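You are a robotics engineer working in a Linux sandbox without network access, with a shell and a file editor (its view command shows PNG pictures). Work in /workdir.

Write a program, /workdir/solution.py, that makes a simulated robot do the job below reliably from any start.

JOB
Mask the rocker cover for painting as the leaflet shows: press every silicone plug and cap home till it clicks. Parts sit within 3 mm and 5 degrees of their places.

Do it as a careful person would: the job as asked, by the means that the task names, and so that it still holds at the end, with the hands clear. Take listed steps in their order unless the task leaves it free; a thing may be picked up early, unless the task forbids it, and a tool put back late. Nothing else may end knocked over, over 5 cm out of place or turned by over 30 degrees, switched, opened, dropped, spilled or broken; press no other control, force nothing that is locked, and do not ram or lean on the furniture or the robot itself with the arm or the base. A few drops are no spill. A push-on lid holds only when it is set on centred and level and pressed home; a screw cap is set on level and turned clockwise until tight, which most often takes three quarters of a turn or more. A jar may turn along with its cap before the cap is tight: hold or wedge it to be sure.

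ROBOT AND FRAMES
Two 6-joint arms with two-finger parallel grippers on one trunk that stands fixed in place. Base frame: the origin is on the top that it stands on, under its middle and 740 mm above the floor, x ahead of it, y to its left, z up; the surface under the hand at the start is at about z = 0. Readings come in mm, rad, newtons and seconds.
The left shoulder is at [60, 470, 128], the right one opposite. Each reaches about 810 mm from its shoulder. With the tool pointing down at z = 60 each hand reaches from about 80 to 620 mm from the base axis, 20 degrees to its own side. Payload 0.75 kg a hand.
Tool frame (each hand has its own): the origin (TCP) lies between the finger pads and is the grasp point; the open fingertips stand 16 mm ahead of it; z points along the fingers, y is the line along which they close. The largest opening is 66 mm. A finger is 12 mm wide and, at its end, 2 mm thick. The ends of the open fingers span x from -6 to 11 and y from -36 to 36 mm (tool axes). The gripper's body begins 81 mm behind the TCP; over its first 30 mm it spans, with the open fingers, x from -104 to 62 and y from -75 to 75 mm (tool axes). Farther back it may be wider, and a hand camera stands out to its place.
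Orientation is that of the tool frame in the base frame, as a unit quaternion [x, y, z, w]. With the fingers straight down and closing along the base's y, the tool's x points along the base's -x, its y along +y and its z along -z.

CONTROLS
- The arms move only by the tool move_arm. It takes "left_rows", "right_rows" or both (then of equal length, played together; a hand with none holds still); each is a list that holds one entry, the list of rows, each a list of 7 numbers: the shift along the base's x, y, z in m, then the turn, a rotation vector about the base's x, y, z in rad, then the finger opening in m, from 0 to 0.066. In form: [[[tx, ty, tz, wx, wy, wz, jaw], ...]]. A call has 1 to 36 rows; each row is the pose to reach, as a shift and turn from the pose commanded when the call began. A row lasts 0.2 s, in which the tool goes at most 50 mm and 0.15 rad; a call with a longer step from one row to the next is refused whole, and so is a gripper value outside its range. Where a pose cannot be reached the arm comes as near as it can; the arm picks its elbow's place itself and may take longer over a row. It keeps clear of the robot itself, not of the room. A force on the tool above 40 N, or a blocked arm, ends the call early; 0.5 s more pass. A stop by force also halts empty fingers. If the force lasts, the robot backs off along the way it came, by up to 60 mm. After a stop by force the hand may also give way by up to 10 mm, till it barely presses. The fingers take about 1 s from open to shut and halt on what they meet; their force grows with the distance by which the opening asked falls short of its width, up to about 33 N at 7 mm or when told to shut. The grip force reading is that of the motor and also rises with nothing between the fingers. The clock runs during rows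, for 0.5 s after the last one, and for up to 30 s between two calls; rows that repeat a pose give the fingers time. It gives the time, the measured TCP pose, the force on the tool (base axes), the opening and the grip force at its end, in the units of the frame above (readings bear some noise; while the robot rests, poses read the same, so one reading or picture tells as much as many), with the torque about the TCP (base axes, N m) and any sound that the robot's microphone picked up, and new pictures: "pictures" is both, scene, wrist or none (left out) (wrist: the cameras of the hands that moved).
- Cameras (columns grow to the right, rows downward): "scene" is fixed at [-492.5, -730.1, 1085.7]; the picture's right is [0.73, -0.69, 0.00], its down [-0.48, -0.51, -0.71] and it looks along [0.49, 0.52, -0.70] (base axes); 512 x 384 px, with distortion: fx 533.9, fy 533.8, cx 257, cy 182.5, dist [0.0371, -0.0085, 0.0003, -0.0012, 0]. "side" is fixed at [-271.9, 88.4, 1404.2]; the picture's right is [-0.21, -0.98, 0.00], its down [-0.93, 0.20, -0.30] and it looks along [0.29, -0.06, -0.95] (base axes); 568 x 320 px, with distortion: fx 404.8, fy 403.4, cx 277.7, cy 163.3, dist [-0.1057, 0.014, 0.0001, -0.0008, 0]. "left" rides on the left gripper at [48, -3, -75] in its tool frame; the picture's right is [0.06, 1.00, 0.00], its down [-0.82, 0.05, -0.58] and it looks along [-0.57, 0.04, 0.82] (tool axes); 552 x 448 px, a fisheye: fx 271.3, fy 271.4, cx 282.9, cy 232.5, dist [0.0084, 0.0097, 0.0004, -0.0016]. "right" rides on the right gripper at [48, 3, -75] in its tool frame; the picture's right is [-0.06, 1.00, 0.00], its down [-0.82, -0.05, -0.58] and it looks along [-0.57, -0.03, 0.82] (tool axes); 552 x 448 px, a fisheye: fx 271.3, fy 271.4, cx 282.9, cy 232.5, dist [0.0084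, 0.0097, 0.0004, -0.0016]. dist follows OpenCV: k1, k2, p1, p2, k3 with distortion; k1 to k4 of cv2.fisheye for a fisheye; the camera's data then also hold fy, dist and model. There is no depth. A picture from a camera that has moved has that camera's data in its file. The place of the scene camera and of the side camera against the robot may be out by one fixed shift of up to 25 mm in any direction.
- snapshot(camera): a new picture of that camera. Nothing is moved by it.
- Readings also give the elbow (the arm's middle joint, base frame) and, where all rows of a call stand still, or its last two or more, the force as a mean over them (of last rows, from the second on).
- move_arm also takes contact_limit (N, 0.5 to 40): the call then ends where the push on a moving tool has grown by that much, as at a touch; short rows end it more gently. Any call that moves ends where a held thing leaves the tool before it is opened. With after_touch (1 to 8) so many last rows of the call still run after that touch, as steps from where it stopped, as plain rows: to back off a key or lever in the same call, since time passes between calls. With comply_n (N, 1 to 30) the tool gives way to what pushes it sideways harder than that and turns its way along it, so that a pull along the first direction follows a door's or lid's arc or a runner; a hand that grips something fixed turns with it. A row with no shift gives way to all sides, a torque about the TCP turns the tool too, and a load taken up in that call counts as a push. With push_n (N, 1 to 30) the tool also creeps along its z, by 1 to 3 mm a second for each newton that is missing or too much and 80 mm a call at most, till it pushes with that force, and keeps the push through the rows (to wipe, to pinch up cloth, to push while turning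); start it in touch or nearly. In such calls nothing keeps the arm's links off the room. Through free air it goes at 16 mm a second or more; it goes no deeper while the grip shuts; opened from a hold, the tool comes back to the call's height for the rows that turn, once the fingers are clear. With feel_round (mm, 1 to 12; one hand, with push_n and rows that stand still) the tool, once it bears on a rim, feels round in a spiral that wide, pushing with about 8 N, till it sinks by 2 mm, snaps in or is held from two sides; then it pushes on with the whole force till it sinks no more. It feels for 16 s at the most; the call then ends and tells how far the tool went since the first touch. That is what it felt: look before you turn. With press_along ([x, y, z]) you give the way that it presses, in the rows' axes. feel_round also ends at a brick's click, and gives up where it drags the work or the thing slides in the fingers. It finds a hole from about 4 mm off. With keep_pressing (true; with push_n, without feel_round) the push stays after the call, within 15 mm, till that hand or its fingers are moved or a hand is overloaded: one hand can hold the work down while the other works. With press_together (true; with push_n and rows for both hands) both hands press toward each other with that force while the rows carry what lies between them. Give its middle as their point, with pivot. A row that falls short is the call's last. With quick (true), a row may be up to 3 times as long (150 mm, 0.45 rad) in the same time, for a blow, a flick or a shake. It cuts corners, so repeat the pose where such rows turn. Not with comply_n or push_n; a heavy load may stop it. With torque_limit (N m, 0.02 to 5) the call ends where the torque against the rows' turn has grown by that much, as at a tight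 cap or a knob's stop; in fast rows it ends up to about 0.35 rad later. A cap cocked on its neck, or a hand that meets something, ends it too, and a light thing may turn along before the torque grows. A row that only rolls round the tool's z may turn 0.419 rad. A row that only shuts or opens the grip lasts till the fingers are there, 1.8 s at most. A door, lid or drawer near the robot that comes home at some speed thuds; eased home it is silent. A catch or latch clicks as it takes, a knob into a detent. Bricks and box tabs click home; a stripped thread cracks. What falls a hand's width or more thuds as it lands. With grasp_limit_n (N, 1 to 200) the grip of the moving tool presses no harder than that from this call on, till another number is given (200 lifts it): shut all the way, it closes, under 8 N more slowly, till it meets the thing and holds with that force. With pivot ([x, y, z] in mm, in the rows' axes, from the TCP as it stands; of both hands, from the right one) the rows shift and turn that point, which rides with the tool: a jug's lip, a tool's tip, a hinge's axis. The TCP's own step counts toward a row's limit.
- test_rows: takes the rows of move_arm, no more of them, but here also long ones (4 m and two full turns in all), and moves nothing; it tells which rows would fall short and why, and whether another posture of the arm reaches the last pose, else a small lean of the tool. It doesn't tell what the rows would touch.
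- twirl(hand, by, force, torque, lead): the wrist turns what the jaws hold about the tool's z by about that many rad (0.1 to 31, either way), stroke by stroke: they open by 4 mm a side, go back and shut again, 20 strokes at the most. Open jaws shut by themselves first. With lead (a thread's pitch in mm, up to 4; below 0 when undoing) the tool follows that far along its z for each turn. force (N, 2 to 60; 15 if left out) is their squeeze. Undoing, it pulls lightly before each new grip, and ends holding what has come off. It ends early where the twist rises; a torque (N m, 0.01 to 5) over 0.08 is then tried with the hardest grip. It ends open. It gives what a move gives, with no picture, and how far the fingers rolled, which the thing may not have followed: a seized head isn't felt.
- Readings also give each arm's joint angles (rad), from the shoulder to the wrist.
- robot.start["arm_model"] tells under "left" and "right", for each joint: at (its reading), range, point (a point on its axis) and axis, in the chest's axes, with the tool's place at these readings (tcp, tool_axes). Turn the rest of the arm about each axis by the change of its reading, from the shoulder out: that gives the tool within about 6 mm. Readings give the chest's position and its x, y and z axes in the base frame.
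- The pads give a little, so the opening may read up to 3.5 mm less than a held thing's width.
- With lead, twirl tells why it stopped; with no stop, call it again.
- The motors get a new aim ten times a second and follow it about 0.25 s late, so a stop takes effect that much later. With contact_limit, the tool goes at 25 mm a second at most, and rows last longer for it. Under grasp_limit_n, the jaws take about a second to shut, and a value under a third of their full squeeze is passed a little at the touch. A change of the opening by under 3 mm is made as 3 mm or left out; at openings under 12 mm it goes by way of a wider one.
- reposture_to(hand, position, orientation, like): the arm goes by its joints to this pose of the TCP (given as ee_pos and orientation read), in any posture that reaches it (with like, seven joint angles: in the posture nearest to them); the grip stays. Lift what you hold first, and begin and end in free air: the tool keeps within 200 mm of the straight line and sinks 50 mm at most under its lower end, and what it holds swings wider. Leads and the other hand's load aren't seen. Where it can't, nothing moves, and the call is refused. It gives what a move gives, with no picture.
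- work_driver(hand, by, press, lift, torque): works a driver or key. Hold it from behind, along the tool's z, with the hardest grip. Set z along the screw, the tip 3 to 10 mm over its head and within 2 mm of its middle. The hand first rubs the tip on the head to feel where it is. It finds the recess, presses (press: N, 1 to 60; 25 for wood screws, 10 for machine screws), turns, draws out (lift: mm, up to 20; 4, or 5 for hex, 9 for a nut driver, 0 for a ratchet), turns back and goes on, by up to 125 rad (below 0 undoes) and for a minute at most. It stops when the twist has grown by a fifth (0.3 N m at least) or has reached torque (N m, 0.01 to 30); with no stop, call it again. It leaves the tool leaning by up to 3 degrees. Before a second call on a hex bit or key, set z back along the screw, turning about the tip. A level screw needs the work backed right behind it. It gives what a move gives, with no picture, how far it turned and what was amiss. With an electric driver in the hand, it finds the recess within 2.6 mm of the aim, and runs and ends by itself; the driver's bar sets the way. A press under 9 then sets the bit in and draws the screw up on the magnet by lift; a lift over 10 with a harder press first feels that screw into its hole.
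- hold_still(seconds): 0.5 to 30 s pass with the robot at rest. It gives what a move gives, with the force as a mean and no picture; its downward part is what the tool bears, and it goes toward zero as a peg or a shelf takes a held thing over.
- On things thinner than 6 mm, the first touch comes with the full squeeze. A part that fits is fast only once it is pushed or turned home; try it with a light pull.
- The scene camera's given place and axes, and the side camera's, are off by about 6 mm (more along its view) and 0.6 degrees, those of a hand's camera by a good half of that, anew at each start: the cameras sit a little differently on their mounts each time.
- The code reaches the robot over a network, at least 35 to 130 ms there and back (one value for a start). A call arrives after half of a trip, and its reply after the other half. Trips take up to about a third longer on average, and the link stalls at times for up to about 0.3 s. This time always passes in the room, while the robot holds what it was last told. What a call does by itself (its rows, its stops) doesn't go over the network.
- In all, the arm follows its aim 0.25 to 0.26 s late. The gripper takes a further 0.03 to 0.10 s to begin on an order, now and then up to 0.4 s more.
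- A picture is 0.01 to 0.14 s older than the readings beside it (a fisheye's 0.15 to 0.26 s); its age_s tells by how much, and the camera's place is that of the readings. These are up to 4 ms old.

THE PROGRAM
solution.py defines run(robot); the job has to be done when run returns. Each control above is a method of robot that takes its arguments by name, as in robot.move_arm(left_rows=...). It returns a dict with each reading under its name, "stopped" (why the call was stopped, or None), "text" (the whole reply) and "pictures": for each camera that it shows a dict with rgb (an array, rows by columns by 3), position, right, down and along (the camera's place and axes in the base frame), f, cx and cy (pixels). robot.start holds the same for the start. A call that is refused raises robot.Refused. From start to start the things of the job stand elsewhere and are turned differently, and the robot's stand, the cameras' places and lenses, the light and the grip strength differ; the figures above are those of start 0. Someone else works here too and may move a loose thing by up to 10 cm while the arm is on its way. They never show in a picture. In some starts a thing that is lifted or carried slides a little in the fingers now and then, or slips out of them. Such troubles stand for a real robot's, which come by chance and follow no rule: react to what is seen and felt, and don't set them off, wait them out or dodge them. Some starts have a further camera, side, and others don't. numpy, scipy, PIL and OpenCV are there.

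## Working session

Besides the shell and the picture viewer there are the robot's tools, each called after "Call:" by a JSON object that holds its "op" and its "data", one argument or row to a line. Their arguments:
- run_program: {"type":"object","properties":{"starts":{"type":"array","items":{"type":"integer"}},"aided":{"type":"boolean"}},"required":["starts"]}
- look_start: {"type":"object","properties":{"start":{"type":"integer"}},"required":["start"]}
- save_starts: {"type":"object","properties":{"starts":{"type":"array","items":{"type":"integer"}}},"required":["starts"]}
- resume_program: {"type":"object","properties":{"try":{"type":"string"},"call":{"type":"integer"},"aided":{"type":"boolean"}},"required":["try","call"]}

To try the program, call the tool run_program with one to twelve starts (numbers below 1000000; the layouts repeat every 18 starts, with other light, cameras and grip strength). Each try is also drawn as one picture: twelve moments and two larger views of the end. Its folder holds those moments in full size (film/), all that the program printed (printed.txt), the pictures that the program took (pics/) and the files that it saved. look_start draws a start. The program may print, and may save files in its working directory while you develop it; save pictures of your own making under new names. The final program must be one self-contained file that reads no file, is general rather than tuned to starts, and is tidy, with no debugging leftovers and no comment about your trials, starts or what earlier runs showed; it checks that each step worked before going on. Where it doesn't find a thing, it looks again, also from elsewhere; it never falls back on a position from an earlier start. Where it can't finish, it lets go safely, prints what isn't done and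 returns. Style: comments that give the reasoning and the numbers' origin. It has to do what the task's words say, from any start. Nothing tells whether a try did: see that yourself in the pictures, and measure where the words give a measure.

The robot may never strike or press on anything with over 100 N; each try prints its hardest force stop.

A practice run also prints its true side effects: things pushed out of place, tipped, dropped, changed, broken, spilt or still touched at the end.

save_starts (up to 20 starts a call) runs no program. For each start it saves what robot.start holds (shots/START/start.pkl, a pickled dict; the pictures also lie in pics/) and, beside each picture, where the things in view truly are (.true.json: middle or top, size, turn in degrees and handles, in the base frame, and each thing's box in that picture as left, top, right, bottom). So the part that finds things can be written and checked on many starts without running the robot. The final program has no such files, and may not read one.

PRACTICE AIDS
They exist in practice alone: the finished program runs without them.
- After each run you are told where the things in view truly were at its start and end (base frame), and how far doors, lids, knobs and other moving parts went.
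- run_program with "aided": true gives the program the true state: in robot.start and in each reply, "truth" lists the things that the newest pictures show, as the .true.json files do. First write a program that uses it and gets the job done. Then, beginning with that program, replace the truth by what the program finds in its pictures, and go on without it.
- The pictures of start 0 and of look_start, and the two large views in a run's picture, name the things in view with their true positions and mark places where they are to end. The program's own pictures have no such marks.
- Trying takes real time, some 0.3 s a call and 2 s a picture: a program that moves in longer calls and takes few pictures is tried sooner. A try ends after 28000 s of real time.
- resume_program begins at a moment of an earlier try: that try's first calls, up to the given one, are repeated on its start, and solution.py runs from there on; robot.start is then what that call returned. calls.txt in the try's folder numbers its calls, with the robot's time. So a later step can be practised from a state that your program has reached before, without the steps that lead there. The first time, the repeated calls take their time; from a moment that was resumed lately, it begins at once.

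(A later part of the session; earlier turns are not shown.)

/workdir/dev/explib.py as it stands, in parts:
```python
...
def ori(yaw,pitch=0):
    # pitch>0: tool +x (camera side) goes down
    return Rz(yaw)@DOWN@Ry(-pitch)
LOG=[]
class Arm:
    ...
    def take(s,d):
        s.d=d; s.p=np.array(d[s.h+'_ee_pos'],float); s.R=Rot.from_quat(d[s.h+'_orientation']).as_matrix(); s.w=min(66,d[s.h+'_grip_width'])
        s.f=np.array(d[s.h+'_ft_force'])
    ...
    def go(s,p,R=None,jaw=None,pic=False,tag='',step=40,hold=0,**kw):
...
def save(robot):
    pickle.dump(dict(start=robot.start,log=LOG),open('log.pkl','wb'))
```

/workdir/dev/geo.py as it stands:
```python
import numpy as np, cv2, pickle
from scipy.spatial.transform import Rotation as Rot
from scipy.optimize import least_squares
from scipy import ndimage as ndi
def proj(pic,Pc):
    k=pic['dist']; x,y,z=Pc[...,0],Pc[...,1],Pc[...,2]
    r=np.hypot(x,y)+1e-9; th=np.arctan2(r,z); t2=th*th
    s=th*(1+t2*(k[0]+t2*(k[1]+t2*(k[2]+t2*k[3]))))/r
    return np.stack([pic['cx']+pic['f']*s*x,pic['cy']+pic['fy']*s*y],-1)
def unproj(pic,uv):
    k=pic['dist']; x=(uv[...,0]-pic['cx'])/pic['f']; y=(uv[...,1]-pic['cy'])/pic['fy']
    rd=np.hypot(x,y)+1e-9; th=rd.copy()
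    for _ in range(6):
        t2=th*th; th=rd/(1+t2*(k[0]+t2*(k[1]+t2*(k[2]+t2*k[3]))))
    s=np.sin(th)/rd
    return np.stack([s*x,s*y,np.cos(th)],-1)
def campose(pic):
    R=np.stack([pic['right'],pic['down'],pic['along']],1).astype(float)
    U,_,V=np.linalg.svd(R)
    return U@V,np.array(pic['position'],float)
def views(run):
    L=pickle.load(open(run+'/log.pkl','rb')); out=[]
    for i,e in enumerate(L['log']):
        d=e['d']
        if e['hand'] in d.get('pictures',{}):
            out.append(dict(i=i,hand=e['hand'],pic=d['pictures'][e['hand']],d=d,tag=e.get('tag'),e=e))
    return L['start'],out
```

```bash
cd /workdir/dev; cat > kin0.py <<'EOF'
from geo import *
np.set_printoptions(precision=2,suppress=True,linewidth=160)
st,ALL=views('../runs/003_start7')
par,XY,V=pickle.load(open('ba7b.pkl','rb'))
J=[0,1,3,4,5,6]
def rot(a,t):
    K=np.array([[0,-a[2],a[1]],[a[2],0,-a[0]],[-a[1],a[0],0]]); return np.eye(3)+np.sin(t)*K+(1-np.cos(t))*K@K
def fk(m,q,chest=np.array([0,0,128.])):
    R=np.eye(3); t=chest.copy(); ax=[];pt=[]
    for k,j in enumerate(J):
        a=np.array(m['axis'][j]); a/=np.linalg.norm(a); p=np.array(m['point'][j])
        ax.append(R@a); pt.append(R@p+t)
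        Q=rot(a,q[k]-m['at'][j]); t=t+R@(p-Q@p); R=R@Q
    return R@np.array(m['tool_axes']).T,R@np.array(m['tcp'])+t,np.array(ax),np.array(pt)
if __name__=='__main__':
    for h in ('left','right'):
        m=st['arm_model'][h]
        R,p,ax,pt=fk(m,np.zeros(6)); print(h,'zero pose',R,p,ax,pt,sep='\n')
        E=[];C=[]
        for v in ALL:
            if v['hand']!=h: continue
            d=v['d']; q=np.array(d[h+'_joint angles'])[J]; R,p,_,_=fk(m,q); R0=Rot.from_quat(d[h+'_orientation']).as_matrix(); p0=np.array(d[h+'_ee_pos'])
            E.append(np.r_[p-p0,Rot.from_matrix(R@R0.T).as_rotvec()*57.3]); Rc,pc=campose(v['pic'])
            C.append(np.r_[R0.T@(pc-p0),Rot.from_matrix(R0.T@Rc).as_rotvec()*57.3])
        print('fk err',np.mean(E,0),np.std(E,0)); print('cam',np.mean(C,0),np.std(C,0))
    for v in V:
        h=v['hand']; Rc,pc=campose(v['pic']); d=v['d']
        print(v['i'],h,np.array(d[h+'_joint angles'])[J],Rot.from_matrix(v['R']@Rc.T).as_rotvec()*57.3,v['p']+[270,40,0]-pc)
EOF
python3 kin0.py
```

```text
left
zero pose
[[ 1.  0. -0.]
 [-0.  1. -0.]
 [ 0.  0.  1.]]
[119.62 470.   927.75]
[[ 0.  0. -1.]
 [-0.  1.  0.]
 [-0.  1.  0.]
 [-0.  0. -1.]
 [-0.  1.  0.]
 [ 0.  0. -1.]]
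[[ 60.   470.    80.  ]
 [ 60.   470.   128.  ]
 [119.61 469.97 428.06]
 [119.66 469.95 627.98]
 [119.66 469.97 728.04]
 [119.65 470.03 832.75]]
fk err [ 0.03 -0.02 -0.04 -0.    0.   -0.01] [0.24 0.22 0.31 0.06 0.06 0.08]
cam [ 47.77  -3.25 -75.02 -28.04 -26.47  83.62] [0.26 0.23 0.15 0.06 0.05 0.04]
right
zero pose
[[ 1. -0. -0.]
 [ 0.  1. -0.]
 [ 0.  0.  1.]]
[ 119.31 -470.08  927.85]
[[ 0.  0.  1.]
 [ 0.  1.  0.]
 [ 0.  1.  0.]
 [ 0. -0.  1.]
 [ 0.  1.  0.]
 [-0. -0.  1.]]
[[  60.   -470.     80.  ]
 [  60.   -470.    128.  ]
 [ 119.52 -470.05  427.99]
 [ 119.54 -469.99  627.98]
 [ 119.47 -470.07  728.03]
 [ 119.41 -470.01  832.84]]
fk err [ 0.13  0.08 -0.07 -0.01  0.   -0.01] [0.26 0.24 0.4  0.06 0.06 0.06]
cam [ 47.61   2.7  -73.69 -26.84 -28.5   90.22] [0.37 0.51 0.24 0.06 0.05 0.05]
1 left [ 1.    0.09  1.46  0.01  1.6  -0.04] [-0.01  5.97  6.22] [11.17 21.24  9.37]
2 left [ 0.98  0.1   1.73  0.01  1.33 -0.07] [-0.21  5.6   3.99] [6.2  6.51 6.27]
3 left [ 0.97  0.1   1.8   0.01  1.24 -0.6 ] [0.04 5.7  4.33] [3.62 9.06 2.43]
4 left [ 1.09  0.39  1.45 -0.22  1.77 -0.47] [0.43 4.63 4.69] [ 7.34 10.63  3.57]
5 left [ 0.94  0.15  1.71 -0.01  1.31  0.94] [-0.03  5.3   3.71] [9.67 5.06 6.28]
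6 left [0.83 0.24 1.61 0.3  1.59 0.8 ] [-0.22  4.85  3.07] [11.66  5.    9.62]
8 left [1.11 0.42 1.25 0.   1.47 0.07] [0.4  5.49 3.49] [ 7.9  10.4   5.19]
9 left [ 1.11  0.45  1.3   0.01  1.4  -0.45] [0.53 5.52 3.71] [ 6.53 10.68  4.25]
10 left [ 1.19  0.9   0.57 -0.21  2.16 -0.45] [1.13 4.88 3.2 ] [12.18 10.55  6.31]
11 left [ 1.09  0.5   1.2  -0.01  1.48  1.08] [0.47 4.95 3.29] [11.85  7.44  6.63]
12 left [0.99 0.58 1.09 0.35 1.72 1.  ] [0.59 5.13 2.21] [15.36  7.61 10.14]
13 left [ 1.2   0.16  1.76 -0.29  0.78  0.57] [0.33 5.38 5.01] [8.6  8.83 1.07]
14 left [ 1.19  0.89  0.43 -0.    1.81  0.16] [-1.05  3.59  3.36] [ 9.19 17.15  8.21]
16 left [ 1.19  1.04  0.24 -0.01  1.93 -0.37] [1.38 5.32 1.84] [10.62 13.77  1.82]
17 left [ 1.31  0.72  0.88 -0.46  1.44  1.35] [0.51 4.1  3.93] [13.3   9.4   1.65]
18 left [ 1.23  0.84  0.58 -0.04  1.72  1.22] [1.05 4.43 2.56] [14.72  9.23  6.36]
19 left [ 1.34  0.46  1.41 -0.54  0.88  1.14] [0.5  4.94 5.7 ] [14.72  8.68  0.98]
20 left [ 0.75 -0.33  2.07 -0.13  1.32  0.55] [-1.86  4.68  3.54] [ 4.92 -2.87  1.16]
29 right [1.06 0.29 1.43 0.02 1.44 0.01] [ 0.81  0.16 -0.75] [-2.24 -2.94  0.68]
30 right [ 1.07  0.31  1.48  0.03  1.35 -0.51] [ 0.52  0.24 -0.83] [-0.65 -1.08  0.91]
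31 right [ 1.16  0.67  0.96 -0.19  2.   -0.45] [ 0.92 -0.36 -0.78] [-1.89 -1.07 -0.06]
32 right [1.04 0.35 1.4  0.   1.4  1.03] [ 0.81 -0.61 -0.66] [-5.48  0.11  0.45]
33 right [0.94 0.43 1.29 0.35 1.67 0.94] [ 0.5  -0.77 -1.02] [-3.55 -0.12  0.19]
34 right [ 1.15  0.03  1.89 -0.24  0.76  0.5 ] [ 1.04  0.31 -0.58] [-3.82 -0.87 -0.02]
35 right [1.17 0.77 0.62 0.02 1.75 0.13] [ 1.06 -0.21 -0.98] [-2.92 -2.88 -0.54]
36 right [ 1.17  0.78  0.71  0.02  1.67 -0.39] [ 0.62  0.1  -0.9 ] [-1.47 -1.87  0.06]
37 right [ 1.18  1.01  0.27 -0.02  1.99 -0.39] [ 1.1   0.03 -0.75] [-1.27 -1.4   0.18]
38 right [ 1.28  0.67  0.98 -0.4   1.41  1.32] [ 1.07 -0.54 -0.01] [-6.2   0.07 -1.56]
39 right [1.19 0.73 0.76 0.02 1.65 1.19] [ 0.92 -0.81 -0.76] [-4.61 -0.43 -0.72]
40 right [ 1.32  0.29  1.78 -1.08  0.47  1.37] [ 1.05  0.86 -0.31] [-4.47 -0.85 -1.72]
45 right [1.26 0.86 0.61 0.03 1.32 0.53] [ 1.03  0.09 -0.6 ] [-3.03 -1.88 -0.74]
```

```bash
cd /workdir/dev; cat > kin1.py <<'EOF'
from kin0 import *
def grav(m,q):
    R,p,ax,pt=fk(m,q); sh,el,wr=pt[1],pt[2],pt[4]
    M=[(0.79,sh+(el-sh)*0.75,1),(0.79,el+(wr-el)*0.35,2),(0.32,el+(wr-el)*0.84,3),(0.41,wr+R[:,2]*47,4),(0.6,p+R@[-26,0,-100],5)]
    return np.array([sum(np.cross(c-pt[j],[0,0,-9.81*w])@ax[j] for w,c,l in M if l>=j) for j in range(6)])/1000
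for h in ('left','right'):
    m=st['arm_model'][h]; W=[v for v in V if v['hand']==h and v['i'] not in(14,)]
    Q=[np.array(v['d'][h+'_joint angles'])[J] for v in W]; G=[grav(m,q) for q in Q]
    def res(x,use):
        x=x*use; r=[]
        for v,q,g in zip(W,Q,G):
            Rc,pc=campose(v['pic']); R0,p0,_,_=fk(m,q); R1,p1,_,_=fk(m,q+x[:6]/57.3+x[12:18]*g/57.3+x[24:30]*(q-np.mean(Q,0))/57.3)
            B=Rot.from_rotvec(x[18:21]/57.3).as_matrix(); R1=B@R1; p1=B@(p1-m['point'][0])+m['point'][0]+x[21:24]
            R=R1@R0.T@Rc@Rot.from_rotvec(x[6:9]/57.3).as_matrix(); p=p1+R1@(R0.T@(pc-p0)+x[9:12])
            r.append(np.r_[Rot.from_matrix(v['R']@R.T).as_rotvec()*57.3,v['p']+[270,40,0]-p])
        return np.array(r)
    sig=np.r_[[3]*6,[.4]*3,[3]*3,[1]*6,[.5]*3,[3]*3,[1]*6]
    for nm,use in (('off',np.r_[[1]*12,[0]*18]),('off+flex',np.r_[[1]*18,[0]*12]),('off+flex+base',np.r_[[1]*24,[0]*6]),('all',np.ones(30))):
        s=least_squares(lambda x:np.r_[(res(x,use)/[.15,.15,.15,.4,.4,.4]).ravel(),x/sig],np.zeros(30))
        r=res(s.x,use); print(h,nm,r.std(0)); print('   off',s.x[:6],'cam',s.x[6:12],'flex',s.x[12:18],'base',s.x[18:24],s.x[24:])
        if nm=='off+flex':
            for v,g,e in zip(W,G,r): print('      ',v['i'],e,g)
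EOF
python3 kin1.py
```

```text
left off [0.45 0.31 0.84 2.77 3.5  1.83]
   off [-2.84  0.5  -0.96  3.78  3.39  0.52] cam [ 0.12 -0.55 -0.34  0.8  -0.2  -1.22] flex [0. 0. 0. 0. 0. 0.] base [0. 0. 0. 0. 0. 0.] [0. 0. 0. 0. 0. 0.]
left off+flex [0.37 0.39 0.84 2.56 3.53 1.68]
   off [-2.88  1.34  1.02  3.75  3.58  0.44] cam [-0.16 -0.6  -0.38  1.02 -0.36 -1.71] flex [ 0.   -0.07 -0.45  1.18 -0.17  0.44] base [0. 0. 0. 0. 0. 0.] [0. 0. 0. 0. 0. 0.]
       1 [ 0.06  0.57  3.13  5.97 13.53  3.83] [ 0.    7.05  4.72 -0.01  0.15  0.  ]
       2 [-0.31  0.21 -0.14  2.07 -0.28  1.1 ] [ 0.    6.9   4.56 -0.01  0.14  0.  ]
       3 [-0.47  0.18  0.04 -0.07 -0.02 -0.39] [ 0.    6.83  4.46 -0.09  0.13  0.  ]
       4 [-0.64 -0.52 -0.57  1.08  1.66 -0.61] [ 0.    8.68  4.18  0.1  -0.23  0.  ]
       5 [ 0.23  0.5  -0.61  2.77  0.17  0.13] [ 0.    7.2   4.46  0.12  0.07 -0.  ]
       6 [ 0.47  0.09 -0.35  1.23 -0.83 -0.08] [ 0.    7.7   4.27 -0.12 -0.13 -0.  ]
       8 [-0.07  0.25 -0.06 -1.35  1.19 -0.55] [0.   9.4  4.71 0.01 0.15 0.  ]
       9 [-0.34  0.17 -0.07 -2.76 -0.37  0.37] [ 0.    9.51  4.64 -0.07  0.14  0.  ]
       10 [-0.03 -0.31 -0.6  -1.44 -1.23  0.86] [ 0.   11.54  4.31  0.08 -0.23  0.  ]
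       11 [ 0.29  0.27 -0.43  0.03 -0.06 -0.06] [ 0.    9.8   4.58  0.14  0.04 -0.01]
       12 [ 0.69  0.68 -0.35 -0.05 -1.56  0.08] [ 0.   10.13  4.45 -0.15 -0.1  -0.  ]
       13 [-0.44  0.62 -0.08 -0.63  0.87  0.4 ] [ 0.    7.61  4.76  0.2   0.42 -0.  ]
       16 [ 0.18  0.27 -0.35 -4.42 -1.1  -2.92] [ 0.   12.16  4.48 -0.04  0.09  0.  ]
       17 [-0.06 -0.48 -0.63 -0.72  0.54  0.18] [ 0.   11.17  4.69  0.47  0.09 -0.  ]
       18 [ 0.37 -0.06 -0.17 -0.74 -0.42 -0.15] [ 0.   11.59  4.58  0.18  0.05 -0.  ]
       19 [-0.29  0.7   0.01 -0.41  0.29  1.27] [0.   9.77 4.77 0.39 0.28 0.01]
       20 [-0.55 -0.42 -0.63  5.53 -4.53 -4.49] [ 0.    3.61  4.71  0.17  0.19 -0.01]
left off+flex+base [0.19 0.26 0.84 1.17 3.04 1.3 ]
   off [-1.03 -1.6   0.41  3.14  4.38  2.25] cam [-0.44 -0.35 -0.27  1.28 -1.93 -0.64] flex [ 0.    0.1  -0.22 -0.02  0.58  0.1 ] base [-0.49  1.31  0.03  8.98  0.74 -6.02] [0. 0. 0. 0. 0. 0.]
left all [0.2  0.27 0.8  1.19 2.84 1.45]
   off [-1.19 -0.57  0.92  3.15  4.22  2.09] cam [-0.23 -0.27 -0.23  2.35 -1.89 -0.9 ] flex [ 0.   -0.02 -0.27 -2.11  0.54 -0.07] base [-0.79  1.3   0.03  8.39 -2.24 -7.2 ] [ 0.08  0.35 -0.68 -1.72 -0.37 -0.36]
right off [0.2  0.15 0.21 0.66 0.62 0.77]
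   off [ 0.28 -0.08  0.17  0.02 -0.43  1.02] cam [-0.45  0.31  0.27  2.95 -1.83 -0.48] flex [0. 0. 0. 0. 0. 0.] base [0. 0. 0. 0. 0. 0.] [0. 0. 0. 0. 0. 0.]
right off+flex [0.22 0.16 0.18 0.58 0.65 0.45]
   off [ 0.28 -0.42  1.36 -0.06 -0.39  0.98] cam [-0.54  0.37  0.31  2.73 -1.58 -0.05] flex [-0.    0.03 -0.26  1.02  0.74 -0.15] base [0. 0. 0. 0. 0. 0.] [0. 0. 0. 0. 0. 0.]
       29 [-0.1   0.26  0.01  0.08 -0.88  0.4 ] [ 0.    8.45  4.68 -0.01  0.15  0.  ]
       30 [-0.2   0.05 -0.1   0.05  0.96  0.68] [ 0.    8.56  4.6  -0.09  0.13  0.  ]
       31 [-0.01 -0.09 -0.04 -1.01  0.09 -0.46] [ 0.   10.5   4.33  0.08 -0.24  0.  ]
       32 [ 0.07  0.07  0.1  -0.72 -0.04  0.13] [ 0.    8.81  4.57  0.13  0.07 -0.  ]
       33 [ 0.36  0.2  -0.05  0.53 -0.21 -0.38] [ 0.    9.22  4.42 -0.15 -0.11 -0.  ]
       34 [-0.16  0.05 -0.14 -0.52  1.11  0.49] [0.   6.6  4.77 0.17 0.45 0.  ]
       35 [ 0.19 -0.19 -0.21 -0.11 -1.23 -0.39] [ 0.   11.37  4.66  0.01  0.15  0.  ]
       36 [-0.07 -0.13 -0.11 -0.33 -0.27  0.15] [ 0.   11.44  4.69 -0.08  0.13  0.  ]
       37 [ 0.42 -0.13  0.08 -0.1  -0.11  0.45] [ 0.   12.02  4.43 -0.04  0.05  0.  ]
       38 [-0.09 -0.27  0.37 -0.41 -0.36 -0.65] [ 0.   10.85  4.68  0.43  0.09 -0.  ]
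       39 [ 0.21 -0.22  0.    0.58 -0.77 -0.78] [ 0.   11.12  4.62  0.13  0.06  0.  ]
       40 [-0.33  0.18 -0.41 -0.74  0.44  0.02] [ 0.    8.45  4.63  0.31  0.14 -0.  ]
       45 [ 0.17 -0.1   0.07  1.14 -0.36 -0.08] [ 0.   12.04  4.95  0.06  0.39  0.03]
right off+flex+base [0.12 0.17 0.17 0.38 0.53 0.39]
   off [-0.13  0.87  0.08  0.   -0.52  0.61] cam [-0.4   0.4   0.33  2.39 -1.8  -0.58] flex [-0.   -0.01 -0.09  1.01  0.57 -0.05] base [ 0.26 -0.26 -0.   -3.54 -0.09  1.34] [0. 0. 0. 0. 0. 0.]
right all [0.1  0.1  0.11 0.4  0.51 0.32]
   off [-0.08 -0.45  0.95 -0.04 -0.43  0.62] cam [-0.23  0.42  0.35  2.91 -1.84 -0.71] flex [ 0.    0.12 -0.28 -0.41  0.23 -0.01] base [ 0.42 -0.22 -0.   -3.43  0.97  0.07] [-0.   -0.79 -0.13 -0.91 -0.41 -0.11]
```

```bash
cd /workdir; cat > dev/e2.py <<'EOF'
J=[0,1,3,4,5,6]
def rot(a,t):
    K=np.array([[0,-a[2],a[1]],[a[2],0,-a[0]],[-a[1],a[0],0]]); return np.eye(3)+np.sin(t)*K+(1-np.cos(t))*K@K
def fk(m,q,chest=np.array([0,0,128.])):
    R=np.eye(3); t=chest.copy(); ax=[];pt=[]
    for k,j in enumerate(J):
        a=np.array(m['axis'][j]); a/=np.linalg.norm(a); p=np.array(m['point'][j])
        ax.append(R@a); pt.append(R@p+t)
        Q=rot(a,q[k]-m['at'][j]); t=t+R@(p-Q@p); R=R@Q
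    U,_,V=np.linalg.svd(R@np.array(m['tool_axes']).T)
    return U@V,R@np.array(m['tcp'])+t,np.array(ax),np.array(pt)
def ik(m,R,p,q):
    q=np.array(q,float)
    for _ in range(30):
        R0,p0,ax,pt=fk(m,q); Jm=np.r_[np.cross(ax,p0-pt).T,200*ax.T]
        e=np.r_[p-p0,200*Rot.from_matrix(R@R0.T).as_rotvec()]
        dq=np.linalg.solve(Jm.T@Jm+np.eye(6),Jm.T@e); q+=dq*min(1,0.3/np.abs(dq).max())
    return q
def run(robot):
    np.set_printoptions(precision=1,suppress=True,linewidth=160)
    try:
      for h,p,R in (('left',[300,150,160],ori(-55,0)),('right',[280,0,150],ori(65,40))):
        A=Arm(robot,h); m=robot.start['arm_model'][h]
        if h=='left': B=Arm(robot,'right'); B.go([330,-400,260],ori(0))
        else: A=B
        A.go(p,R,hold=2); q=lambda:np.array(A.d[h+'_joint angles'])[J]
        qc=ik(m,A.cR,A.cp,q())
        def step(dq,hold=1):
            nonlocal qc
            q0=q(); qc=qc+dq; R,p,_,_=fk(m,qc); A.go(p,R,hold=hold,tag='x'); LOG[-1]['qc']=qc.copy()
            print('Q',h,'dcmd',dq*1000,'moved',(q()-q0)*1000,'err',(q()-qc)*1000)
        step(np.zeros(6)); step(np.zeros(6),10)
        for s in (1,-1,1):
            for k in range(10): step(s*np.ones(6)*0.004)
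            step(np.zeros(6),5)
        for s in (1,-1,-1,1):
            step(s*np.ones(6)*0.05); step(np.zeros(6),3)
        for s in (1,-1):
            for k in range(6): step(s*np.ones(6)*0.001)
        if h=='left': A.go([330,400,260],ori(0))
    finally:
        save(robot)
EOF
cat dev/explib.py dev/e2.py > solution.py
```

```text
(no output)
```

Call:
{"op": "run_program", "data": {
  "starts": [7]
}}

```text
start 7: the program ran to its end; ended at 134 s after 114 calls; force stops 0; side effects: none; picture: runs/004_start7/film.png
truly, at the start (base frame, mm): yellow filler plug middle [162.0, 376.0, 16.0], turned -83.0 degrees; red well plug middle [386.0, 259.0, 12.0], turned 84.0 degrees; red well plug middle [279.0, 358.0, 28.0], turned -90.0 degrees; red well plug middle [269.0, 228.0, 14.0], turned 121.0 degrees; blue thread plug middle [336.0, 222.0, 6.0], turned 118.0 degrees; blue thread plug middle [240.0, 401.0, 14.0], turned 70.0 degrees; blue thread plug middle [291.0, 321.0, 18.0], turned 27.0 degrees; blue thread plug middle [181.0, 214.0, 6.0], turned 69.0 degrees; orange stub cap middle [288.0, -144.0, 13.0], turned 94.0 degrees; orange stub cap middle [232.0, -176.0, 21.0], turned -95.0 degrees; green stud cap middle [264.0, -281.0, 18.0], turned 12.0 degrees; green stud cap middle [233.0, -218.0, 18.0], turned -124.0 degrees; green stud cap middle [184.0, -274.0, 18.0], turned 90.0 degrees; green stud cap middle [363.0, -313.0, 6.0], turned 115.0 degrees; masking leaflet middle [530.0, -24.0, 133.0], turned -88.0 degrees; rocker cover middle [270.0, 40.0, 34.0], turned -90.0 degrees
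truly, at the end (base frame, mm): yellow filler plug middle [162.0, 376.0, 16.0], turned -83.0 degrees; red well plug middle [386.0, 259.0, 12.0], turned 84.0 degrees; red well plug middle [279.0, 358.0, 28.0], turned -90.0 degrees; red well plug middle [269.0, 228.0, 14.0], turned 121.0 degrees; blue thread plug middle [336.0, 222.0, 6.0], turned 118.0 degrees; blue thread plug middle [240.0, 401.0, 14.0], turned 70.0 degrees; blue thread plug middle [291.0, 321.0, 18.0], turned 27.0 degrees; blue thread plug middle [181.0, 214.0, 6.0], turned 69.0 degrees; orange stub cap middle [288.0, -144.0, 13.0], turned 94.0 degrees; orange stub cap middle [232.0, -176.0, 21.0], turned -95.0 degrees; green stud cap middle [264.0, -281.0, 18.0], turned 12.0 degrees; green stud cap middle [233.0, -218.0, 18.0], turned -124.0 degrees; green stud cap middle [184.0, -274.0, 18.0], turned 90.0 degrees; green stud cap middle [363.0, -313.0, 6.0], turned 115.0 degrees; rocker cover middle [270.0, 40.0, 34.0], turned -90.0 degrees; cap board middle [269.0, -225.0, 11.0], turned -90.0 degrees
4 -46.6]
x right t 124.4 cmd [248.9  -6.6 107.2] err [-0.  -2.3  8.6] [0.9 0.6 0.4] f [ 0.6 -1.   2.3] w 66 0.1 None real 0.3
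Q right dcmd [1. 1. 1. 1. 1. 1.] moved [ 2.  0.  2. -4.  5.  3.] err [-10.7 -21.5   3.9  42.5   7.4 -44.6]
x right t 125.4 cmd [248.2  -6.8 106.2] err [-0.5 -2.1  8.9] [1.1 0.4 0.3] f [1.7 2.1 3.6] w 66 0.1 None real 0.2
Q right dcmd [1. 1. 1. 1. 1. 1.] moved [ 2.  0.  2. -1.  0.  5.] err [ -9.7 -22.5   4.9  40.5   6.4 -40.6]
x right t 126.4 cmd [247.4  -7.1 105.2] err [-0.9 -1.9  9.4] [1.1 0.6 0.4] f [0.  0.5 3.1] w 66 0.0 None real 0.2
Q right dcmd [1. 1. 1. 1. 1. 1.] moved [ 0.  0.  2.  8.  0. -3.] err [-10.7 -23.5   5.9  47.5   5.4 -44.6]
x right t 127.4 cmd [246.7  -7.3 104.3] err [-0.4 -2.5  9.4] [1.  0.6 0.4] f [ 0.1 -1.7  1.4] w 66 0.1 None real 0.2
Q right dcmd [1. 1. 1. 1. 1. 1.] moved [ 2.  0.  0. -1.  5.  3.] err [ -9.7 -24.5   4.9  45.5   9.4 -42.6]
x right t 128.4 cmd [245.9  -7.5 103.3] err [-1.  -1.9  9.6] [1.  0.6 0.3] f [0.4 0.5 3.3] w 66 0.0 None real 0.2
Q right dcmd [1. 1. 1. 1. 1. 1.] moved [ 1.  2.  0. -4.  0.  5.] err [ -9.7 -23.5   3.9  40.5   8.4 -38.6]
x right t 129.4 cmd [246.7  -7.3 104.3] err [-1.9 -2.2  8.2] [0.8 0.8 0.4] f [-0.5 -2.6  3.4] w 66 0.0 None real 0.2
Q right dcmd [-1. -1. -1. -1. -1. -1.] moved [0. 0. 0. 0. 0. 0.] err [ -8.7 -22.5   4.9  41.5   9.4 -37.6]
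x right t 130.4 cmd [247.4  -7.1 105.2] err [-2.8 -3.   6.3] [0.3 1.  0.4] f [-2.6 -6.  -0.1] w 66 0.0 None real 0.2
Q right dcmd [-1. -1. -1. -1. -1. -1.] moved [ 0.  2.  0.  0.  4. -1.] err [ -7.7 -19.5   5.9  42.5  14.4 -37.6]
x right t 131.4 cmd [248.2  -6.8 106.2] err [-3.6 -3.3  5.2] [0.4 1.1 0.6] f [-0.9 -1.   2. ] w 66 0.1 None real 0.3
Q right dcmd [-1. -1. -1. -1. -1. -1.] moved [ 0.  0.  0.  5.  0. -5.] err [ -6.7 -18.5   6.9  48.5  15.4 -41.6]
x right t 132.4 cmd [248.9  -6.6 107.2] err [-2.9 -3.8  4.2] [0.3 1.3 0.6] f [-3.  -5.8 -0.8] w 66 0.1 None real 0.2
Q right dcmd [-1. -1. -1. -1. -1. -1.] moved [-3.  0.  0.  2.  0. -6.] err [ -8.7 -17.5   7.9  51.5  16.4 -46.6]
x right t 133.4 cmd [249.7  -6.4 108.2] err [-2.5 -4.5  3.3] [-0.1  0.9  0.6] f [-1.7 -4.8 -0.8] w 66 0.1 None real 0.2
Q right dcmd [-1. -1. -1. -1. -1. -1.] moved [  0.   0.   0. -12.   0.   6.] err [ -7.7 -16.5   8.9  40.5  17.4 -39.6]
x right t 134.4 cmd [250.4  -6.2 109.2] err [-3.1 -4.5  2.5] [-0.2  1.1  0.6] f [-2.1 -5.4  0.3] w 66 0.2 None real 0.2
Q right dcmd [-1. -1. -1. -1. -1. -1.] moved [0. 0. 0. 0. 0. 0.] err [ -6.7 -15.5   9.9  41.5  18.4 -38.6]
```

```bash
cd /workdir/dev; cat > fr0.py <<'EOF'
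import pickle,numpy as np
from kin0 import fk,J
np.set_printoptions(precision=1,suppress=True,linewidth=200)
L=pickle.load(open('../runs/004_start7/log.pkl','rb'))
from geo import Rot
prev=None
for e in L['log']:
    if 'qc' not in e: prev=None; continue
    h=e['hand']; d=e['d']; q=np.array(d[h+'_joint angles'])[J]; m=L['start']['arm_model'][h]
    R,p,ax,pt=fk(m,q); tau=np.cross(ax,p-pt)@np.array(d[h+'_ft_force'])/1000+ax@np.array(d[h+'_wrist_torque'])
    ep=np.array(d[h+'_ee_pos'])-e['cp']; er=Rot.from_matrix(Rot.from_quat(d[h+'_orientation']).as_matrix()@e['cR'].T).as_rotvec()*57.3
    if prev is not None: print(h[0],'%3.0f'%((e['qc']-prev[0])[0]*1000),'err',' '.join('%6.1f'%x for x in (q-e['qc'])*1000),' tau',' '.join('%5.2f'%x for x in tau),' e',ep,er)
    else: print(h,q,d[h+'_joint angles'])
    prev=(e['qc'],q)
EOF
python3 fr0.py | head -56
```

```text
left [ 0.9  0.1  1.6  0.   1.4 -0. ] [0.922, 0.14, 0.0, 1.627, 0.007, 1.379, -0.037]
l   0 err   -5.4  -15.4   23.6    7.0   -8.7   -3.6  tau -0.22  0.34  2.62 -0.18  1.94  0.02  e [-2.8  4.3 -0.9] [-0.2  0.4  0.2]
l   4 err   -2.4  -12.4   19.6    5.0   -8.7   -0.6  tau -0.33  0.37  2.98 -0.15  1.61  0.01  e [-2.3  3.  -0.7] [-0.3  0.1  0.2]
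l   4 err   -5.4  -13.4   15.6    6.0  -12.7   -4.6  tau -0.37 -0.36  1.11 -0.28  0.70 -0.02  e [-0.2  2.1  1.1] [-0.7 -0.1  0.1]
l   4 err   -2.4  -12.4    9.6    4.0  -11.7    0.4  tau -0.47 -0.83 -0.44 -0.24 -0.12  0.02  e [-0.5  0.6  2. ] [-0.7 -0.2  0.1]
l   4 err    0.6  -14.4    7.6   -0.0  -10.7    1.4  tau -0.73 -1.79 -1.85 -0.41 -0.57 -0.06  e [-0.  -0.1  3.6] [-0.8 -0.6  0.1]
l   4 err   -3.4  -11.4    3.6    4.0   -5.7   -2.6  tau -0.27 -1.23 -0.46 -0.21  0.03 -0.03  e [0.4 0.3 3.6] [-0.8 -0.3  0.1]
l   4 err   -0.4  -13.4    1.6   -0.0   -8.7    0.4  tau -0.09 -1.58 -1.86 -0.03 -0.62 -0.02  e [ 0.1 -1.   4.5] [-0.9 -0.6  0.1]
l   4 err   -2.4  -12.4    4.6    5.0   -8.7   -3.6  tau -0.62 -1.35 -1.64 -0.21 -0.71  0.02  e [ 0.3 -0.5  4. ] [-1.  -0.4  0. ]
l   4 err   -4.4  -11.4    1.6    3.0   -7.7   -3.6  tau -0.02 -1.55 -1.88 -0.10 -0.77 -0.05  e [1.1 0.3 3.7] [-0.8 -0.5  0.1]
l   4 err   -1.4   -9.4    1.6   -1.0   -2.7   -2.6  tau -0.04 -1.41 -1.22 -0.10 -0.40 -0.05  e [1.  0.5 3.8] [-0.5 -0.4 -0. ]
l   4 err   -2.4  -13.4    4.6    4.0   -4.7   -3.6  tau -0.28 -0.68 -0.50 -0.12 -0.26 -0.05  e [0.2 0.4 3.6] [-0.8 -0.3 -0.1]
l   0 err   -2.4  -12.4    6.6    4.0   -4.7   -3.6  tau -0.05 -1.10 -0.29 -0.02  0.13 -0.03  e [-0.1  0.6  3.2] [-0.7 -0.2 -0.1]
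l  -4 err    1.6   -8.4   10.6    6.0   -0.7    0.4  tau  0.21  0.41  2.55  0.14  1.30  0.04  e [-3.   1.1  0.6] [-0.2  0.2 -0. ]
l  -4 err    3.6   -4.4   14.6    5.0   -0.7    3.4  tau  0.31 -0.03  0.40  0.26  0.61  0.06  e [-4.2  2.  -2. ] [0.4 0.5 0. ]
l  -4 err    2.6   -0.4   18.6    2.0    1.3    2.4  tau  0.40  1.12  2.68  0.25  1.55  0.03  e [-4.3  3.1 -4.4] [0.9 0.6 0. ]
l  -4 err    1.6    2.6   20.6    6.0   -2.7    2.4  tau  0.27  1.48  2.08  0.15  0.96  0.03  e [-4.4  2.9 -6.9] [0.8 1.  0.1]
l  -4 err   -1.4    6.6   20.6   10.0   -0.7   -0.6  tau  0.38  1.67  2.70  0.18  1.27  0.06  e [-4.6  3.4 -8.2] [1.  1.4 0.2]
l  -4 err    2.6   10.6   16.6    5.0    1.3    3.4  tau  0.27  1.76  2.69  0.13  1.11  0.04  e [-4.3  2.5 -8.7] [1.1 1.1 0.1]
l  -4 err    1.6   14.6   18.6    7.0   -2.7    2.4  tau  0.25  1.66  1.11  0.19  0.16  0.02  e [ -4.4   1.9 -10.5] [1.  1.4 0.1]
l  -4 err    1.6   16.6   20.6   11.0   -0.7    1.4  tau  0.38  2.51  2.66  0.19  0.67  0.00  e [ -5.2   2.4 -12.5] [1.4 1.8 0.1]
l  -4 err    3.6   20.6   17.6    5.0    3.3    5.4  tau  0.03  2.61  2.63  0.03  0.74  0.01  e [ -4.9   2.3 -13.2] [1.6 1.6 0.1]
l  -4 err    1.6   24.6   16.6    9.0    3.3    3.4  tau  0.49  2.45  2.15  0.30  0.37  0.04  e [ -4.7   1.8 -14. ] [1.8 1.9 0.2]
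l   0 err    1.6   22.6   14.6    9.0    3.3    3.4  tau  0.17  2.42  1.65  0.13  0.04  0.03  e [ -4.1   1.6 -13.4] [1.6 1.8 0.2]
l   4 err   -2.4   18.6    8.6    5.0   -1.7   -0.6  tau -0.30  0.69 -1.75 -0.22 -1.35 -0.05  e [ -0.9   1.4 -10.3] [1.  1.1 0.2]
l   4 err   -3.4   14.6    4.6    4.0   -7.7   -2.6  tau -0.26  0.00 -2.06 -0.23 -1.74 -0.06  e [ 0.8  0.3 -7.4] [0.5 0.6 0.1]
l   4 err   -2.4   10.6    2.6    4.0   -9.7   -1.6  tau -0.29 -0.66 -3.45 -0.21 -2.35 -0.03  e [ 1.1 -1.  -4.8] [0.  0.3 0.1]
l   4 err   -4.4    6.6    5.6    3.0  -12.7   -5.6  tau -0.45 -1.02 -3.14 -0.29 -1.87 -0.04  e [ 1.2 -0.3 -4.2] [-0.1  0.2  0.1]
l   4 err   -5.4    2.6    3.6    6.0   -5.7   -7.6  tau -0.42 -0.29 -0.56 -0.31 -0.50 -0.04  e [ 0.9  0.1 -2.1] [-0.2  0.2 -0. ]
l   4 err   -2.4   -1.4    1.6    2.0   -6.7   -2.6  tau -0.60 -1.02 -1.36 -0.22 -0.70  0.01  e [ 0.7 -0.7  0.2] [-0.4 -0.1  0.1]
l   4 err   -2.4   -5.4    5.6    3.0  -10.7   -3.6  tau -0.27 -0.80 -1.27 -0.07 -0.74 -0.01  e [ 0.5 -0.3  0.3] [-0.5 -0.2 -0. ]
l   4 err   -4.4   -9.4    3.6    6.0   -9.7   -7.6  tau -0.21 -1.38 -1.94 -0.07 -0.84  0.00  e [ 0.9 -0.1  2.3] [-0.9 -0.2 -0.1]
l   4 err   -3.4  -11.4    4.6    2.0   -9.7   -4.6  tau -0.17 -1.75 -2.20 -0.10 -0.77 -0.02  e [ 0.8 -0.   3.1] [-0.9 -0.4 -0.1]
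l   4 err   -2.4  -10.4    0.6   -0.0   -4.7   -4.6  tau -0.15 -1.46 -1.53 -0.13 -0.55 -0.05  e [ 0.6 -0.1  3.5] [-0.7 -0.4 -0.1]
l   0 err   -2.4  -10.4    2.6   -0.0   -4.7   -4.6  tau -0.21 -1.20 -0.96 -0.19 -0.29 -0.04  e [0.4 0.1 2.9] [-0.6 -0.4 -0.2]
l  50 err    0.6  -15.4    3.6   -1.0   -5.7   -2.6  tau -0.27 -1.40 -1.45 -0.13 -0.52  0.00  e [ 0.7 -0.5  4.7] [-0.9 -0.7 -0.2]
l   0 err    0.6  -15.4    3.6   -1.0   -5.7   -2.6  tau -0.11 -1.33 -1.46  0.00 -0.50  0.02  e [ 0.4 -0.2  4.3] [-0.7 -0.5 -0.2]
l -50 err    1.6   19.6   21.6    4.0    0.3   -1.6  tau -0.33  2.42  1.98 -0.13  0.36  0.05  e [ -5.    3.8 -12.6] [ 1.7  1.5 -0.1]
l   0 err    1.6   17.6   20.6    4.0   -1.7   -1.6  tau  0.37  2.25  1.23  0.26 -0.10  0.03  e [ -4.5   3.7 -12.1] [ 1.5  1.4 -0.1]
l -50 err    0.6   18.6   19.6    7.0    1.3   -1.6  tau  0.28  1.90  1.23  0.19  0.14 -0.01  e [ -4.3   2.6 -13.5] [ 1.6  1.7 -0.1]
l   0 err    0.6   18.6   19.6    7.0   -0.7   -1.6  tau -0.03  2.08  0.94  0.04 -0.18 -0.01  e [ -4.1   2.5 -12.9] [ 1.6  1.6 -0.1]
l  50 err   -2.4  -17.4    9.6    2.0   -6.7   -3.6  tau -0.38 -1.53 -1.81 -0.24 -0.71 -0.02  e [-0.5  1.4  4.5] [-0.8 -0.4 -0.1]
l   0 err   -2.4  -17.4    9.6    4.0   -4.7   -3.6  tau -0.22 -1.30 -1.30 -0.19 -0.47 -0.02  e [-0.9  1.7  4.1] [-0.7 -0.2 -0.1]
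l   1 err    0.6  -16.4    8.6    3.0   -5.7   -2.6  tau -0.08 -1.55 -1.11 -0.08 -0.01 -0.03  e [-1.1  1.   3.6] [-0.7 -0.4 -0.1]
l   1 err   -0.4  -17.4    9.6    2.0   -6.7   -3.6  tau  0.01 -1.19 -1.02 -0.10 -0.13 -0.04  e [-0.5  1.   4. ] [-0.8 -0.4 -0.1]
l   1 err   -0.4  -10.4   10.6    2.0   -2.7   -0.6  tau  0.01 -0.53  0.87 -0.07  0.79  0.00  e [-1.4  1.7  1.3] [-0.1 -0.  -0. ]
l   1 err   -1.4  -11.4    9.6    5.0   -3.7   -3.6  tau -0.08 -0.75 -0.23 -0.08  0.36  0.00  e [-1.2  1.3  1.8] [-0.4  0.  -0. ]
l   1 err   -2.4  -12.4    9.6    4.0   -6.7   -4.6  tau -0.41 -1.40 -2.22 -0.22 -0.51 -0.03  e [-0.6  1.2  1.9] [-0.5 -0.1 -0. ]
l   1 err   -3.4  -11.4    8.6    3.0   -3.7   -3.6  tau  0.01 -0.05  1.80  0.00  0.98  0.03  e [-0.6  1.8  2. ] [-0.4 -0.1 -0. ]
l  -1 err   -2.4  -10.4    9.6    4.0   -1.7   -2.6  tau -0.08 -0.01  1.70 -0.06  0.92 -0.02  e [-1.3  1.8  1.3] [-0.3  0.  -0. ]
l  -1 err    0.6   -9.4   10.6    3.0   -1.7   -0.6  tau -0.27 -0.28 -0.21 -0.05  0.29 -0.04  e [-1.9  1.7  0.5] [-0.1  0.1  0.1]
l  -1 err    1.6   -8.4   11.6    4.0   -0.7    0.4  tau  0.33 -0.08  0.30  0.22  0.38  0.00  e [-2.6  1.8 -0.2] [ 0.   0.3 -0. ]
l  -1 err    2.6   -7.4   12.6    3.0    0.3    1.4  tau  0.01  0.57  2.65  0.01  1.41  0.00  e [-3.3  1.8 -0.8] [ 0.2  0.4 -0. ]
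l  -1 err    3.6   -6.4   12.6    4.0    1.3    2.4  tau  0.13  1.23  3.90 -0.01  1.79  0.01  e [-3.8  1.7 -1.1] [0.2 0.4 0. ]
l  -1 err    1.6   -5.4   13.6    7.0   -3.7   -1.6  tau  0.15  0.12  0.36  0.02  0.49  0.00  e [-2.8  1.7 -1.6] [0.1 0.4 0. ]
right [ 1.1  0.1  1.8  0.1  0.5 -0.1] [1.115, 0.148, 0.0, 1.782, 0.065, 0.52, -0.07]
```

```bash
cd /workdir/dev; python3 fr0.py | tail -54 | awk 'NR<14 || NR>34'; python3 -c "
import pickle
L=pickle.load(open('../runs/004_start7/log.pkl','rb'))
print(L['log'][3]['d']['text'])
"
```

```text
r   0 err  -17.7  -28.5   12.9   62.5   19.4  -65.6  tau  0.03 -0.49  1.03 -0.08  0.82 -0.05  e [-0.9 -7.6  6.7] [0.2 0.9 0.6]
r   4 err  -14.7  -26.5    8.9   58.5   15.4  -57.6  tau -0.57 -0.97  0.29 -0.11  0.45 -0.00  e [-1.  -5.4  8.6] [0.5 0.8 0.7]
r   4 err  -14.7  -23.5    4.9   55.5   11.4  -57.6  tau  0.08 -1.73 -1.96 -0.05 -0.72 -0.07  e [-0.1 -3.6  9.6] [0.9 0.7 0.6]
r   4 err  -15.7  -24.5    0.9   60.5   11.4  -58.6  tau -0.64 -1.58 -1.61 -0.19 -0.75 -0.07  e [ 0.  -2.8 10.7] [1.1 0.8 0.5]
r   4 err  -12.7  -24.5    1.9   51.5   12.4  -49.6  tau -0.69 -1.36 -1.28 -0.03 -0.62  0.07  e [ 0.1 -2.9 11. ] [1.1 0.6 0.4]
r   4 err  -11.7  -23.5    2.9   43.5    8.4  -43.6  tau -0.39 -0.99 -0.64  0.00 -0.31  0.05  e [ 0.2 -2.9  9.6] [1.  0.4 0.4]
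r   4 err  -13.7  -25.5    2.9   48.5    8.4  -47.6  tau  0.40 -1.79 -2.12  0.09 -0.88 -0.02  e [ 0.6 -2.7 11.6] [1.2 0.5 0.4]
r   4 err  -13.7  -24.5    1.9   55.5    9.4  -54.6  tau -0.38 -1.33 -0.95 -0.00 -0.41  0.05  e [ 0.6 -2.6 10.4] [1.1 0.7 0.4]
r   4 err  -10.7  -21.5   -0.1   42.5   14.4  -43.6  tau -0.76 -0.89 -0.34 -0.09 -0.18  0.04  e [ 0.2 -2.5  9.6] [0.8 0.6 0.4]
r   4 err  -13.7  -24.5   -0.1   47.5   11.4  -47.6  tau  0.02 -2.33 -2.12 -0.04 -0.85 -0.05  e [ 0.8 -1.8 10.7] [1.1 0.6 0.4]
r   4 err   -8.7  -22.5    2.9   39.5    7.4  -37.6  tau -0.70 -1.93 -1.80 -0.03 -0.74  0.06  e [-0.4 -1.4 10.2] [1.1 0.6 0.4]
r   0 err   -8.7  -22.5    2.9   39.5    7.4  -37.6  tau -0.69 -1.96 -1.64 -0.03 -0.63  0.07  e [-0.5 -1.7  9.4] [1.  0.5 0.4]
r  -4 err   -4.7  -18.5    6.9   41.5   15.4  -38.6  tau  0.49 -0.39  0.40  0.03  0.32 -0.05  e [-3.7 -3.3  4.8] [0.1 0.9 0.6]
r  50 err   -9.7  -25.5    6.9   29.5    4.4  -29.6  tau -0.59 -1.91 -1.86 -0.07 -0.78 -0.00  e [ 0.6 -1.5 10. ] [1.1 0.4 0.1]
r   0 err   -9.7  -25.5    8.9   29.5    4.4  -29.6  tau -0.36 -1.67 -1.83 -0.02 -0.79  0.00  e [ 0.5 -2.   9.1] [1.1 0.4 0.1]
r -50 err   -3.7   15.5    9.9   36.5   14.4  -32.6  tau  0.31  3.08  2.69  0.10  0.98  0.07  e [ -4.9  -4.3 -12.9] [-1.7  1.7  0.5]
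r   0 err   -3.7   15.5    7.9   36.5   14.4  -32.6  tau  0.11  2.71  1.69  0.07  0.48  0.07  e [ -4.3  -3.9 -12. ] [-1.7  1.7  0.5]
r -50 err   -3.7   16.5   13.9   54.5   12.4  -50.6  tau  0.15  3.15  2.67  0.08  1.02  0.06  e [ -4.8  -3.3 -16.4] [-1.8  2.   0.9]
r   0 err   -3.7   16.5   10.9   52.5   10.4  -50.6  tau  0.23  2.78  2.06  0.10  0.73  0.06  e [ -4.1  -2.7 -14.8] [-1.6  1.9  0.9]
r  50 err  -10.7  -21.5    2.9   48.5    4.4  -47.6  tau -0.11 -1.65 -1.74  0.07 -0.79  0.04  e [ 0.2 -1.1  8.9] [1.2 0.6 0.6]
r   0 err  -10.7  -19.5    3.9   48.5    4.4  -47.6  tau -0.52 -1.82 -1.60 -0.05 -0.67  0.02  e [-0.2 -1.5  8.2] [1.  0.6 0.5]
r   1 err  -11.7  -20.5    2.9   47.5    3.4  -46.6  tau -0.36 -1.71 -2.14  0.02 -0.95  0.03  e [-0.1 -1.5  8.8] [1.  0.5 0.5]
r   1 err  -10.7  -21.5    3.9   42.5    7.4  -44.6  tau -0.50 -1.37 -0.91 -0.03 -0.38  0.04  e [-0.  -2.3  8.6] [0.9 0.6 0.4]
r   1 err   -9.7  -22.5    4.9   40.5    6.4  -40.6  tau -0.43 -1.72 -2.03  0.05 -0.73  0.08  e [-0.5 -2.1  8.9] [1.1 0.4 0.3]
r   1 err  -10.7  -23.5    5.9   47.5    5.4  -44.6  tau  0.14 -1.63 -1.40 -0.04 -0.49 -0.09  e [-0.9 -1.9  9.4] [1.1 0.6 0.4]
r   1 err   -9.7  -24.5    4.9   45.5    9.4  -42.6  tau -0.43 -0.90 -0.30  0.01 -0.13  0.08  e [-0.4 -2.5  9.4] [1.  0.6 0.4]
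r   1 err   -9.7  -23.5    3.9   40.5    8.4  -38.6  tau -0.09 -1.61 -1.39  0.07 -0.42  0.04  e [-1.  -1.9  9.6] [1.  0.6 0.3]
r  -1 err   -8.7  -22.5    4.9   41.5    9.4  -37.6  tau -0.23 -1.81 -0.68 -0.04 -0.09 -0.02  e [-1.9 -2.2  8.2] [0.8 0.8 0.4]
r  -1 err   -7.7  -19.5    5.9   42.5   14.4  -37.6  tau  0.06 -0.05  1.78 -0.05  0.90 -0.01  e [-2.8 -3.   6.3] [0.3 1.  0.4]
r  -1 err   -6.7  -18.5    6.9   48.5   15.4  -41.6  tau  0.29 -0.71 -0.12  0.00  0.27 -0.06  e [-3.6 -3.3  5.2] [0.4 1.1 0.6]
r  -1 err   -8.7  -17.5    7.9   51.5   16.4  -46.6  tau  0.31  0.41  2.16 -0.04  1.10 -0.04  e [-2.9 -3.8  4.2] [0.3 1.3 0.6]
r  -1 err   -7.7  -16.5    8.9   40.5   17.4  -39.6  tau -0.12  0.44  1.78 -0.05  0.90  0.00  e [-2.5 -4.5  3.3] [-0.1  0.9  0.6]
r  -1 err   -6.7  -15.5    9.9   41.5   18.4  -38.6  tau -0.06 -0.12  1.55 -0.01  0.88  0.02  e [-3.1 -4.5  2.5] [-0.2  1.1  0.6]
t: 9.1
left_ee_pos: [297.2, 154.3, 159.1]
left_orientation: [0.46, 0.888, -0.003, -0.002]
left_ft_force: [-4.5, 6.8, -0.7]
left_mean force: [-4.8, 7.01, -1.23]
left_wrist_torque: [0.3, 0.13, 0.02]
left_grip_width: 66.1
left_finger_force: 0.1
left_joint angles: [0.922, 0.14, 0.0, 1.625, 0.007, 1.377, -0.037]
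left_elbow: [121.2, 390.0, 416.9]
right_ee_pos: [332.3, -400.5, 264.2]
right_orientation: [0.002, 1.0, 0.007, -0.005]
right_ft_force: [7.0, 2.8, 2.9]
right_mean force: [6.92, 2.32, 2.39]
right_wrist_torque: [-0.04, -0.19, -0.03]
right_grip_width: 66.1
right_finger_force: 0.1
right_joint angles: [0.239, -0.248, 0.0, 1.717, 0.016, 1.681, 0.243]
right_elbow: [43.9, -474.0, 432.9]
left joints allow a turn about the tool's z of: [2.967, -2.967]
chest position: [0.1, -0.1, 128.0]
chest axes: [[1.0, 0.0, 0.0], [0.0, 1.0, 0.0], [0.0, 0.0, 1.0]]
```

```bash
cd /workdir; python3 - <<'EOF'
s=open('dev/e2.py').read()
s=s[:s.index('def run')]+'''
def run(robot):
    np.set_printoptions(precision=1,suppress=True,linewidth=160)
    try:
        B=Arm(robot,'right'); B.go([330,-400,260],ori(0))
        A=Arm(robot,'left'); A.go([200,100,200],ori(-70,0),hold=2); A.go([200,100,190],ori(-70,0),hold=2)
        h='left'
        def step(dp,n,hold,tag,**kw):
            dp=np.array(dp,float); p0=A.p.copy(); q0=np.array(A.d[h+'_joint angles'])[J]
            rows=[[*map(float,dp*k/n/1000),0,0,0,0.066] for k in list(range(1,n+1))+[n]*hold]
            d=robot.move_arm(left_rows=[rows],**kw); A.take(d); A.cp=A.cp+dp
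            print('Q',tag,'%.1f'%d['t'],dp,'moved',A.p-p0,'err',A.p-A.cp,(np.array(A.d[h+'_joint angles'])[J]-q0)*1000,A.f,d['stopped'])
        for s in (0.01,0.2,1):
            for k in range(8): step([0,0,-s],1,1,'z%g'%s)
        for k in range(6): step([0,0,-1],5,1,'z1n5')
        for k in range(6): step([0,0,-2],1,0,'z2h0')
        for k in range(6): step([0,0,-2],2,1,'z2cl',contact_limit=20)
        for k in range(6): step([0,0,-5],2,1,'z5')
        for k in range(10): step([0.3,0,0],1,1,'x.3')
        for k in range(10): step([-0.3,0,0],1,1,'x-.3')
        for k in range(4): step([0,0,-2],2,1,'comply',comply_n=10)
    finally:
        save(robot)
'''
open('dev/e3.py','w').write(s)
EOF
cat dev/explib.py dev/e3.py > solution.py
```

```text
(no output)
```

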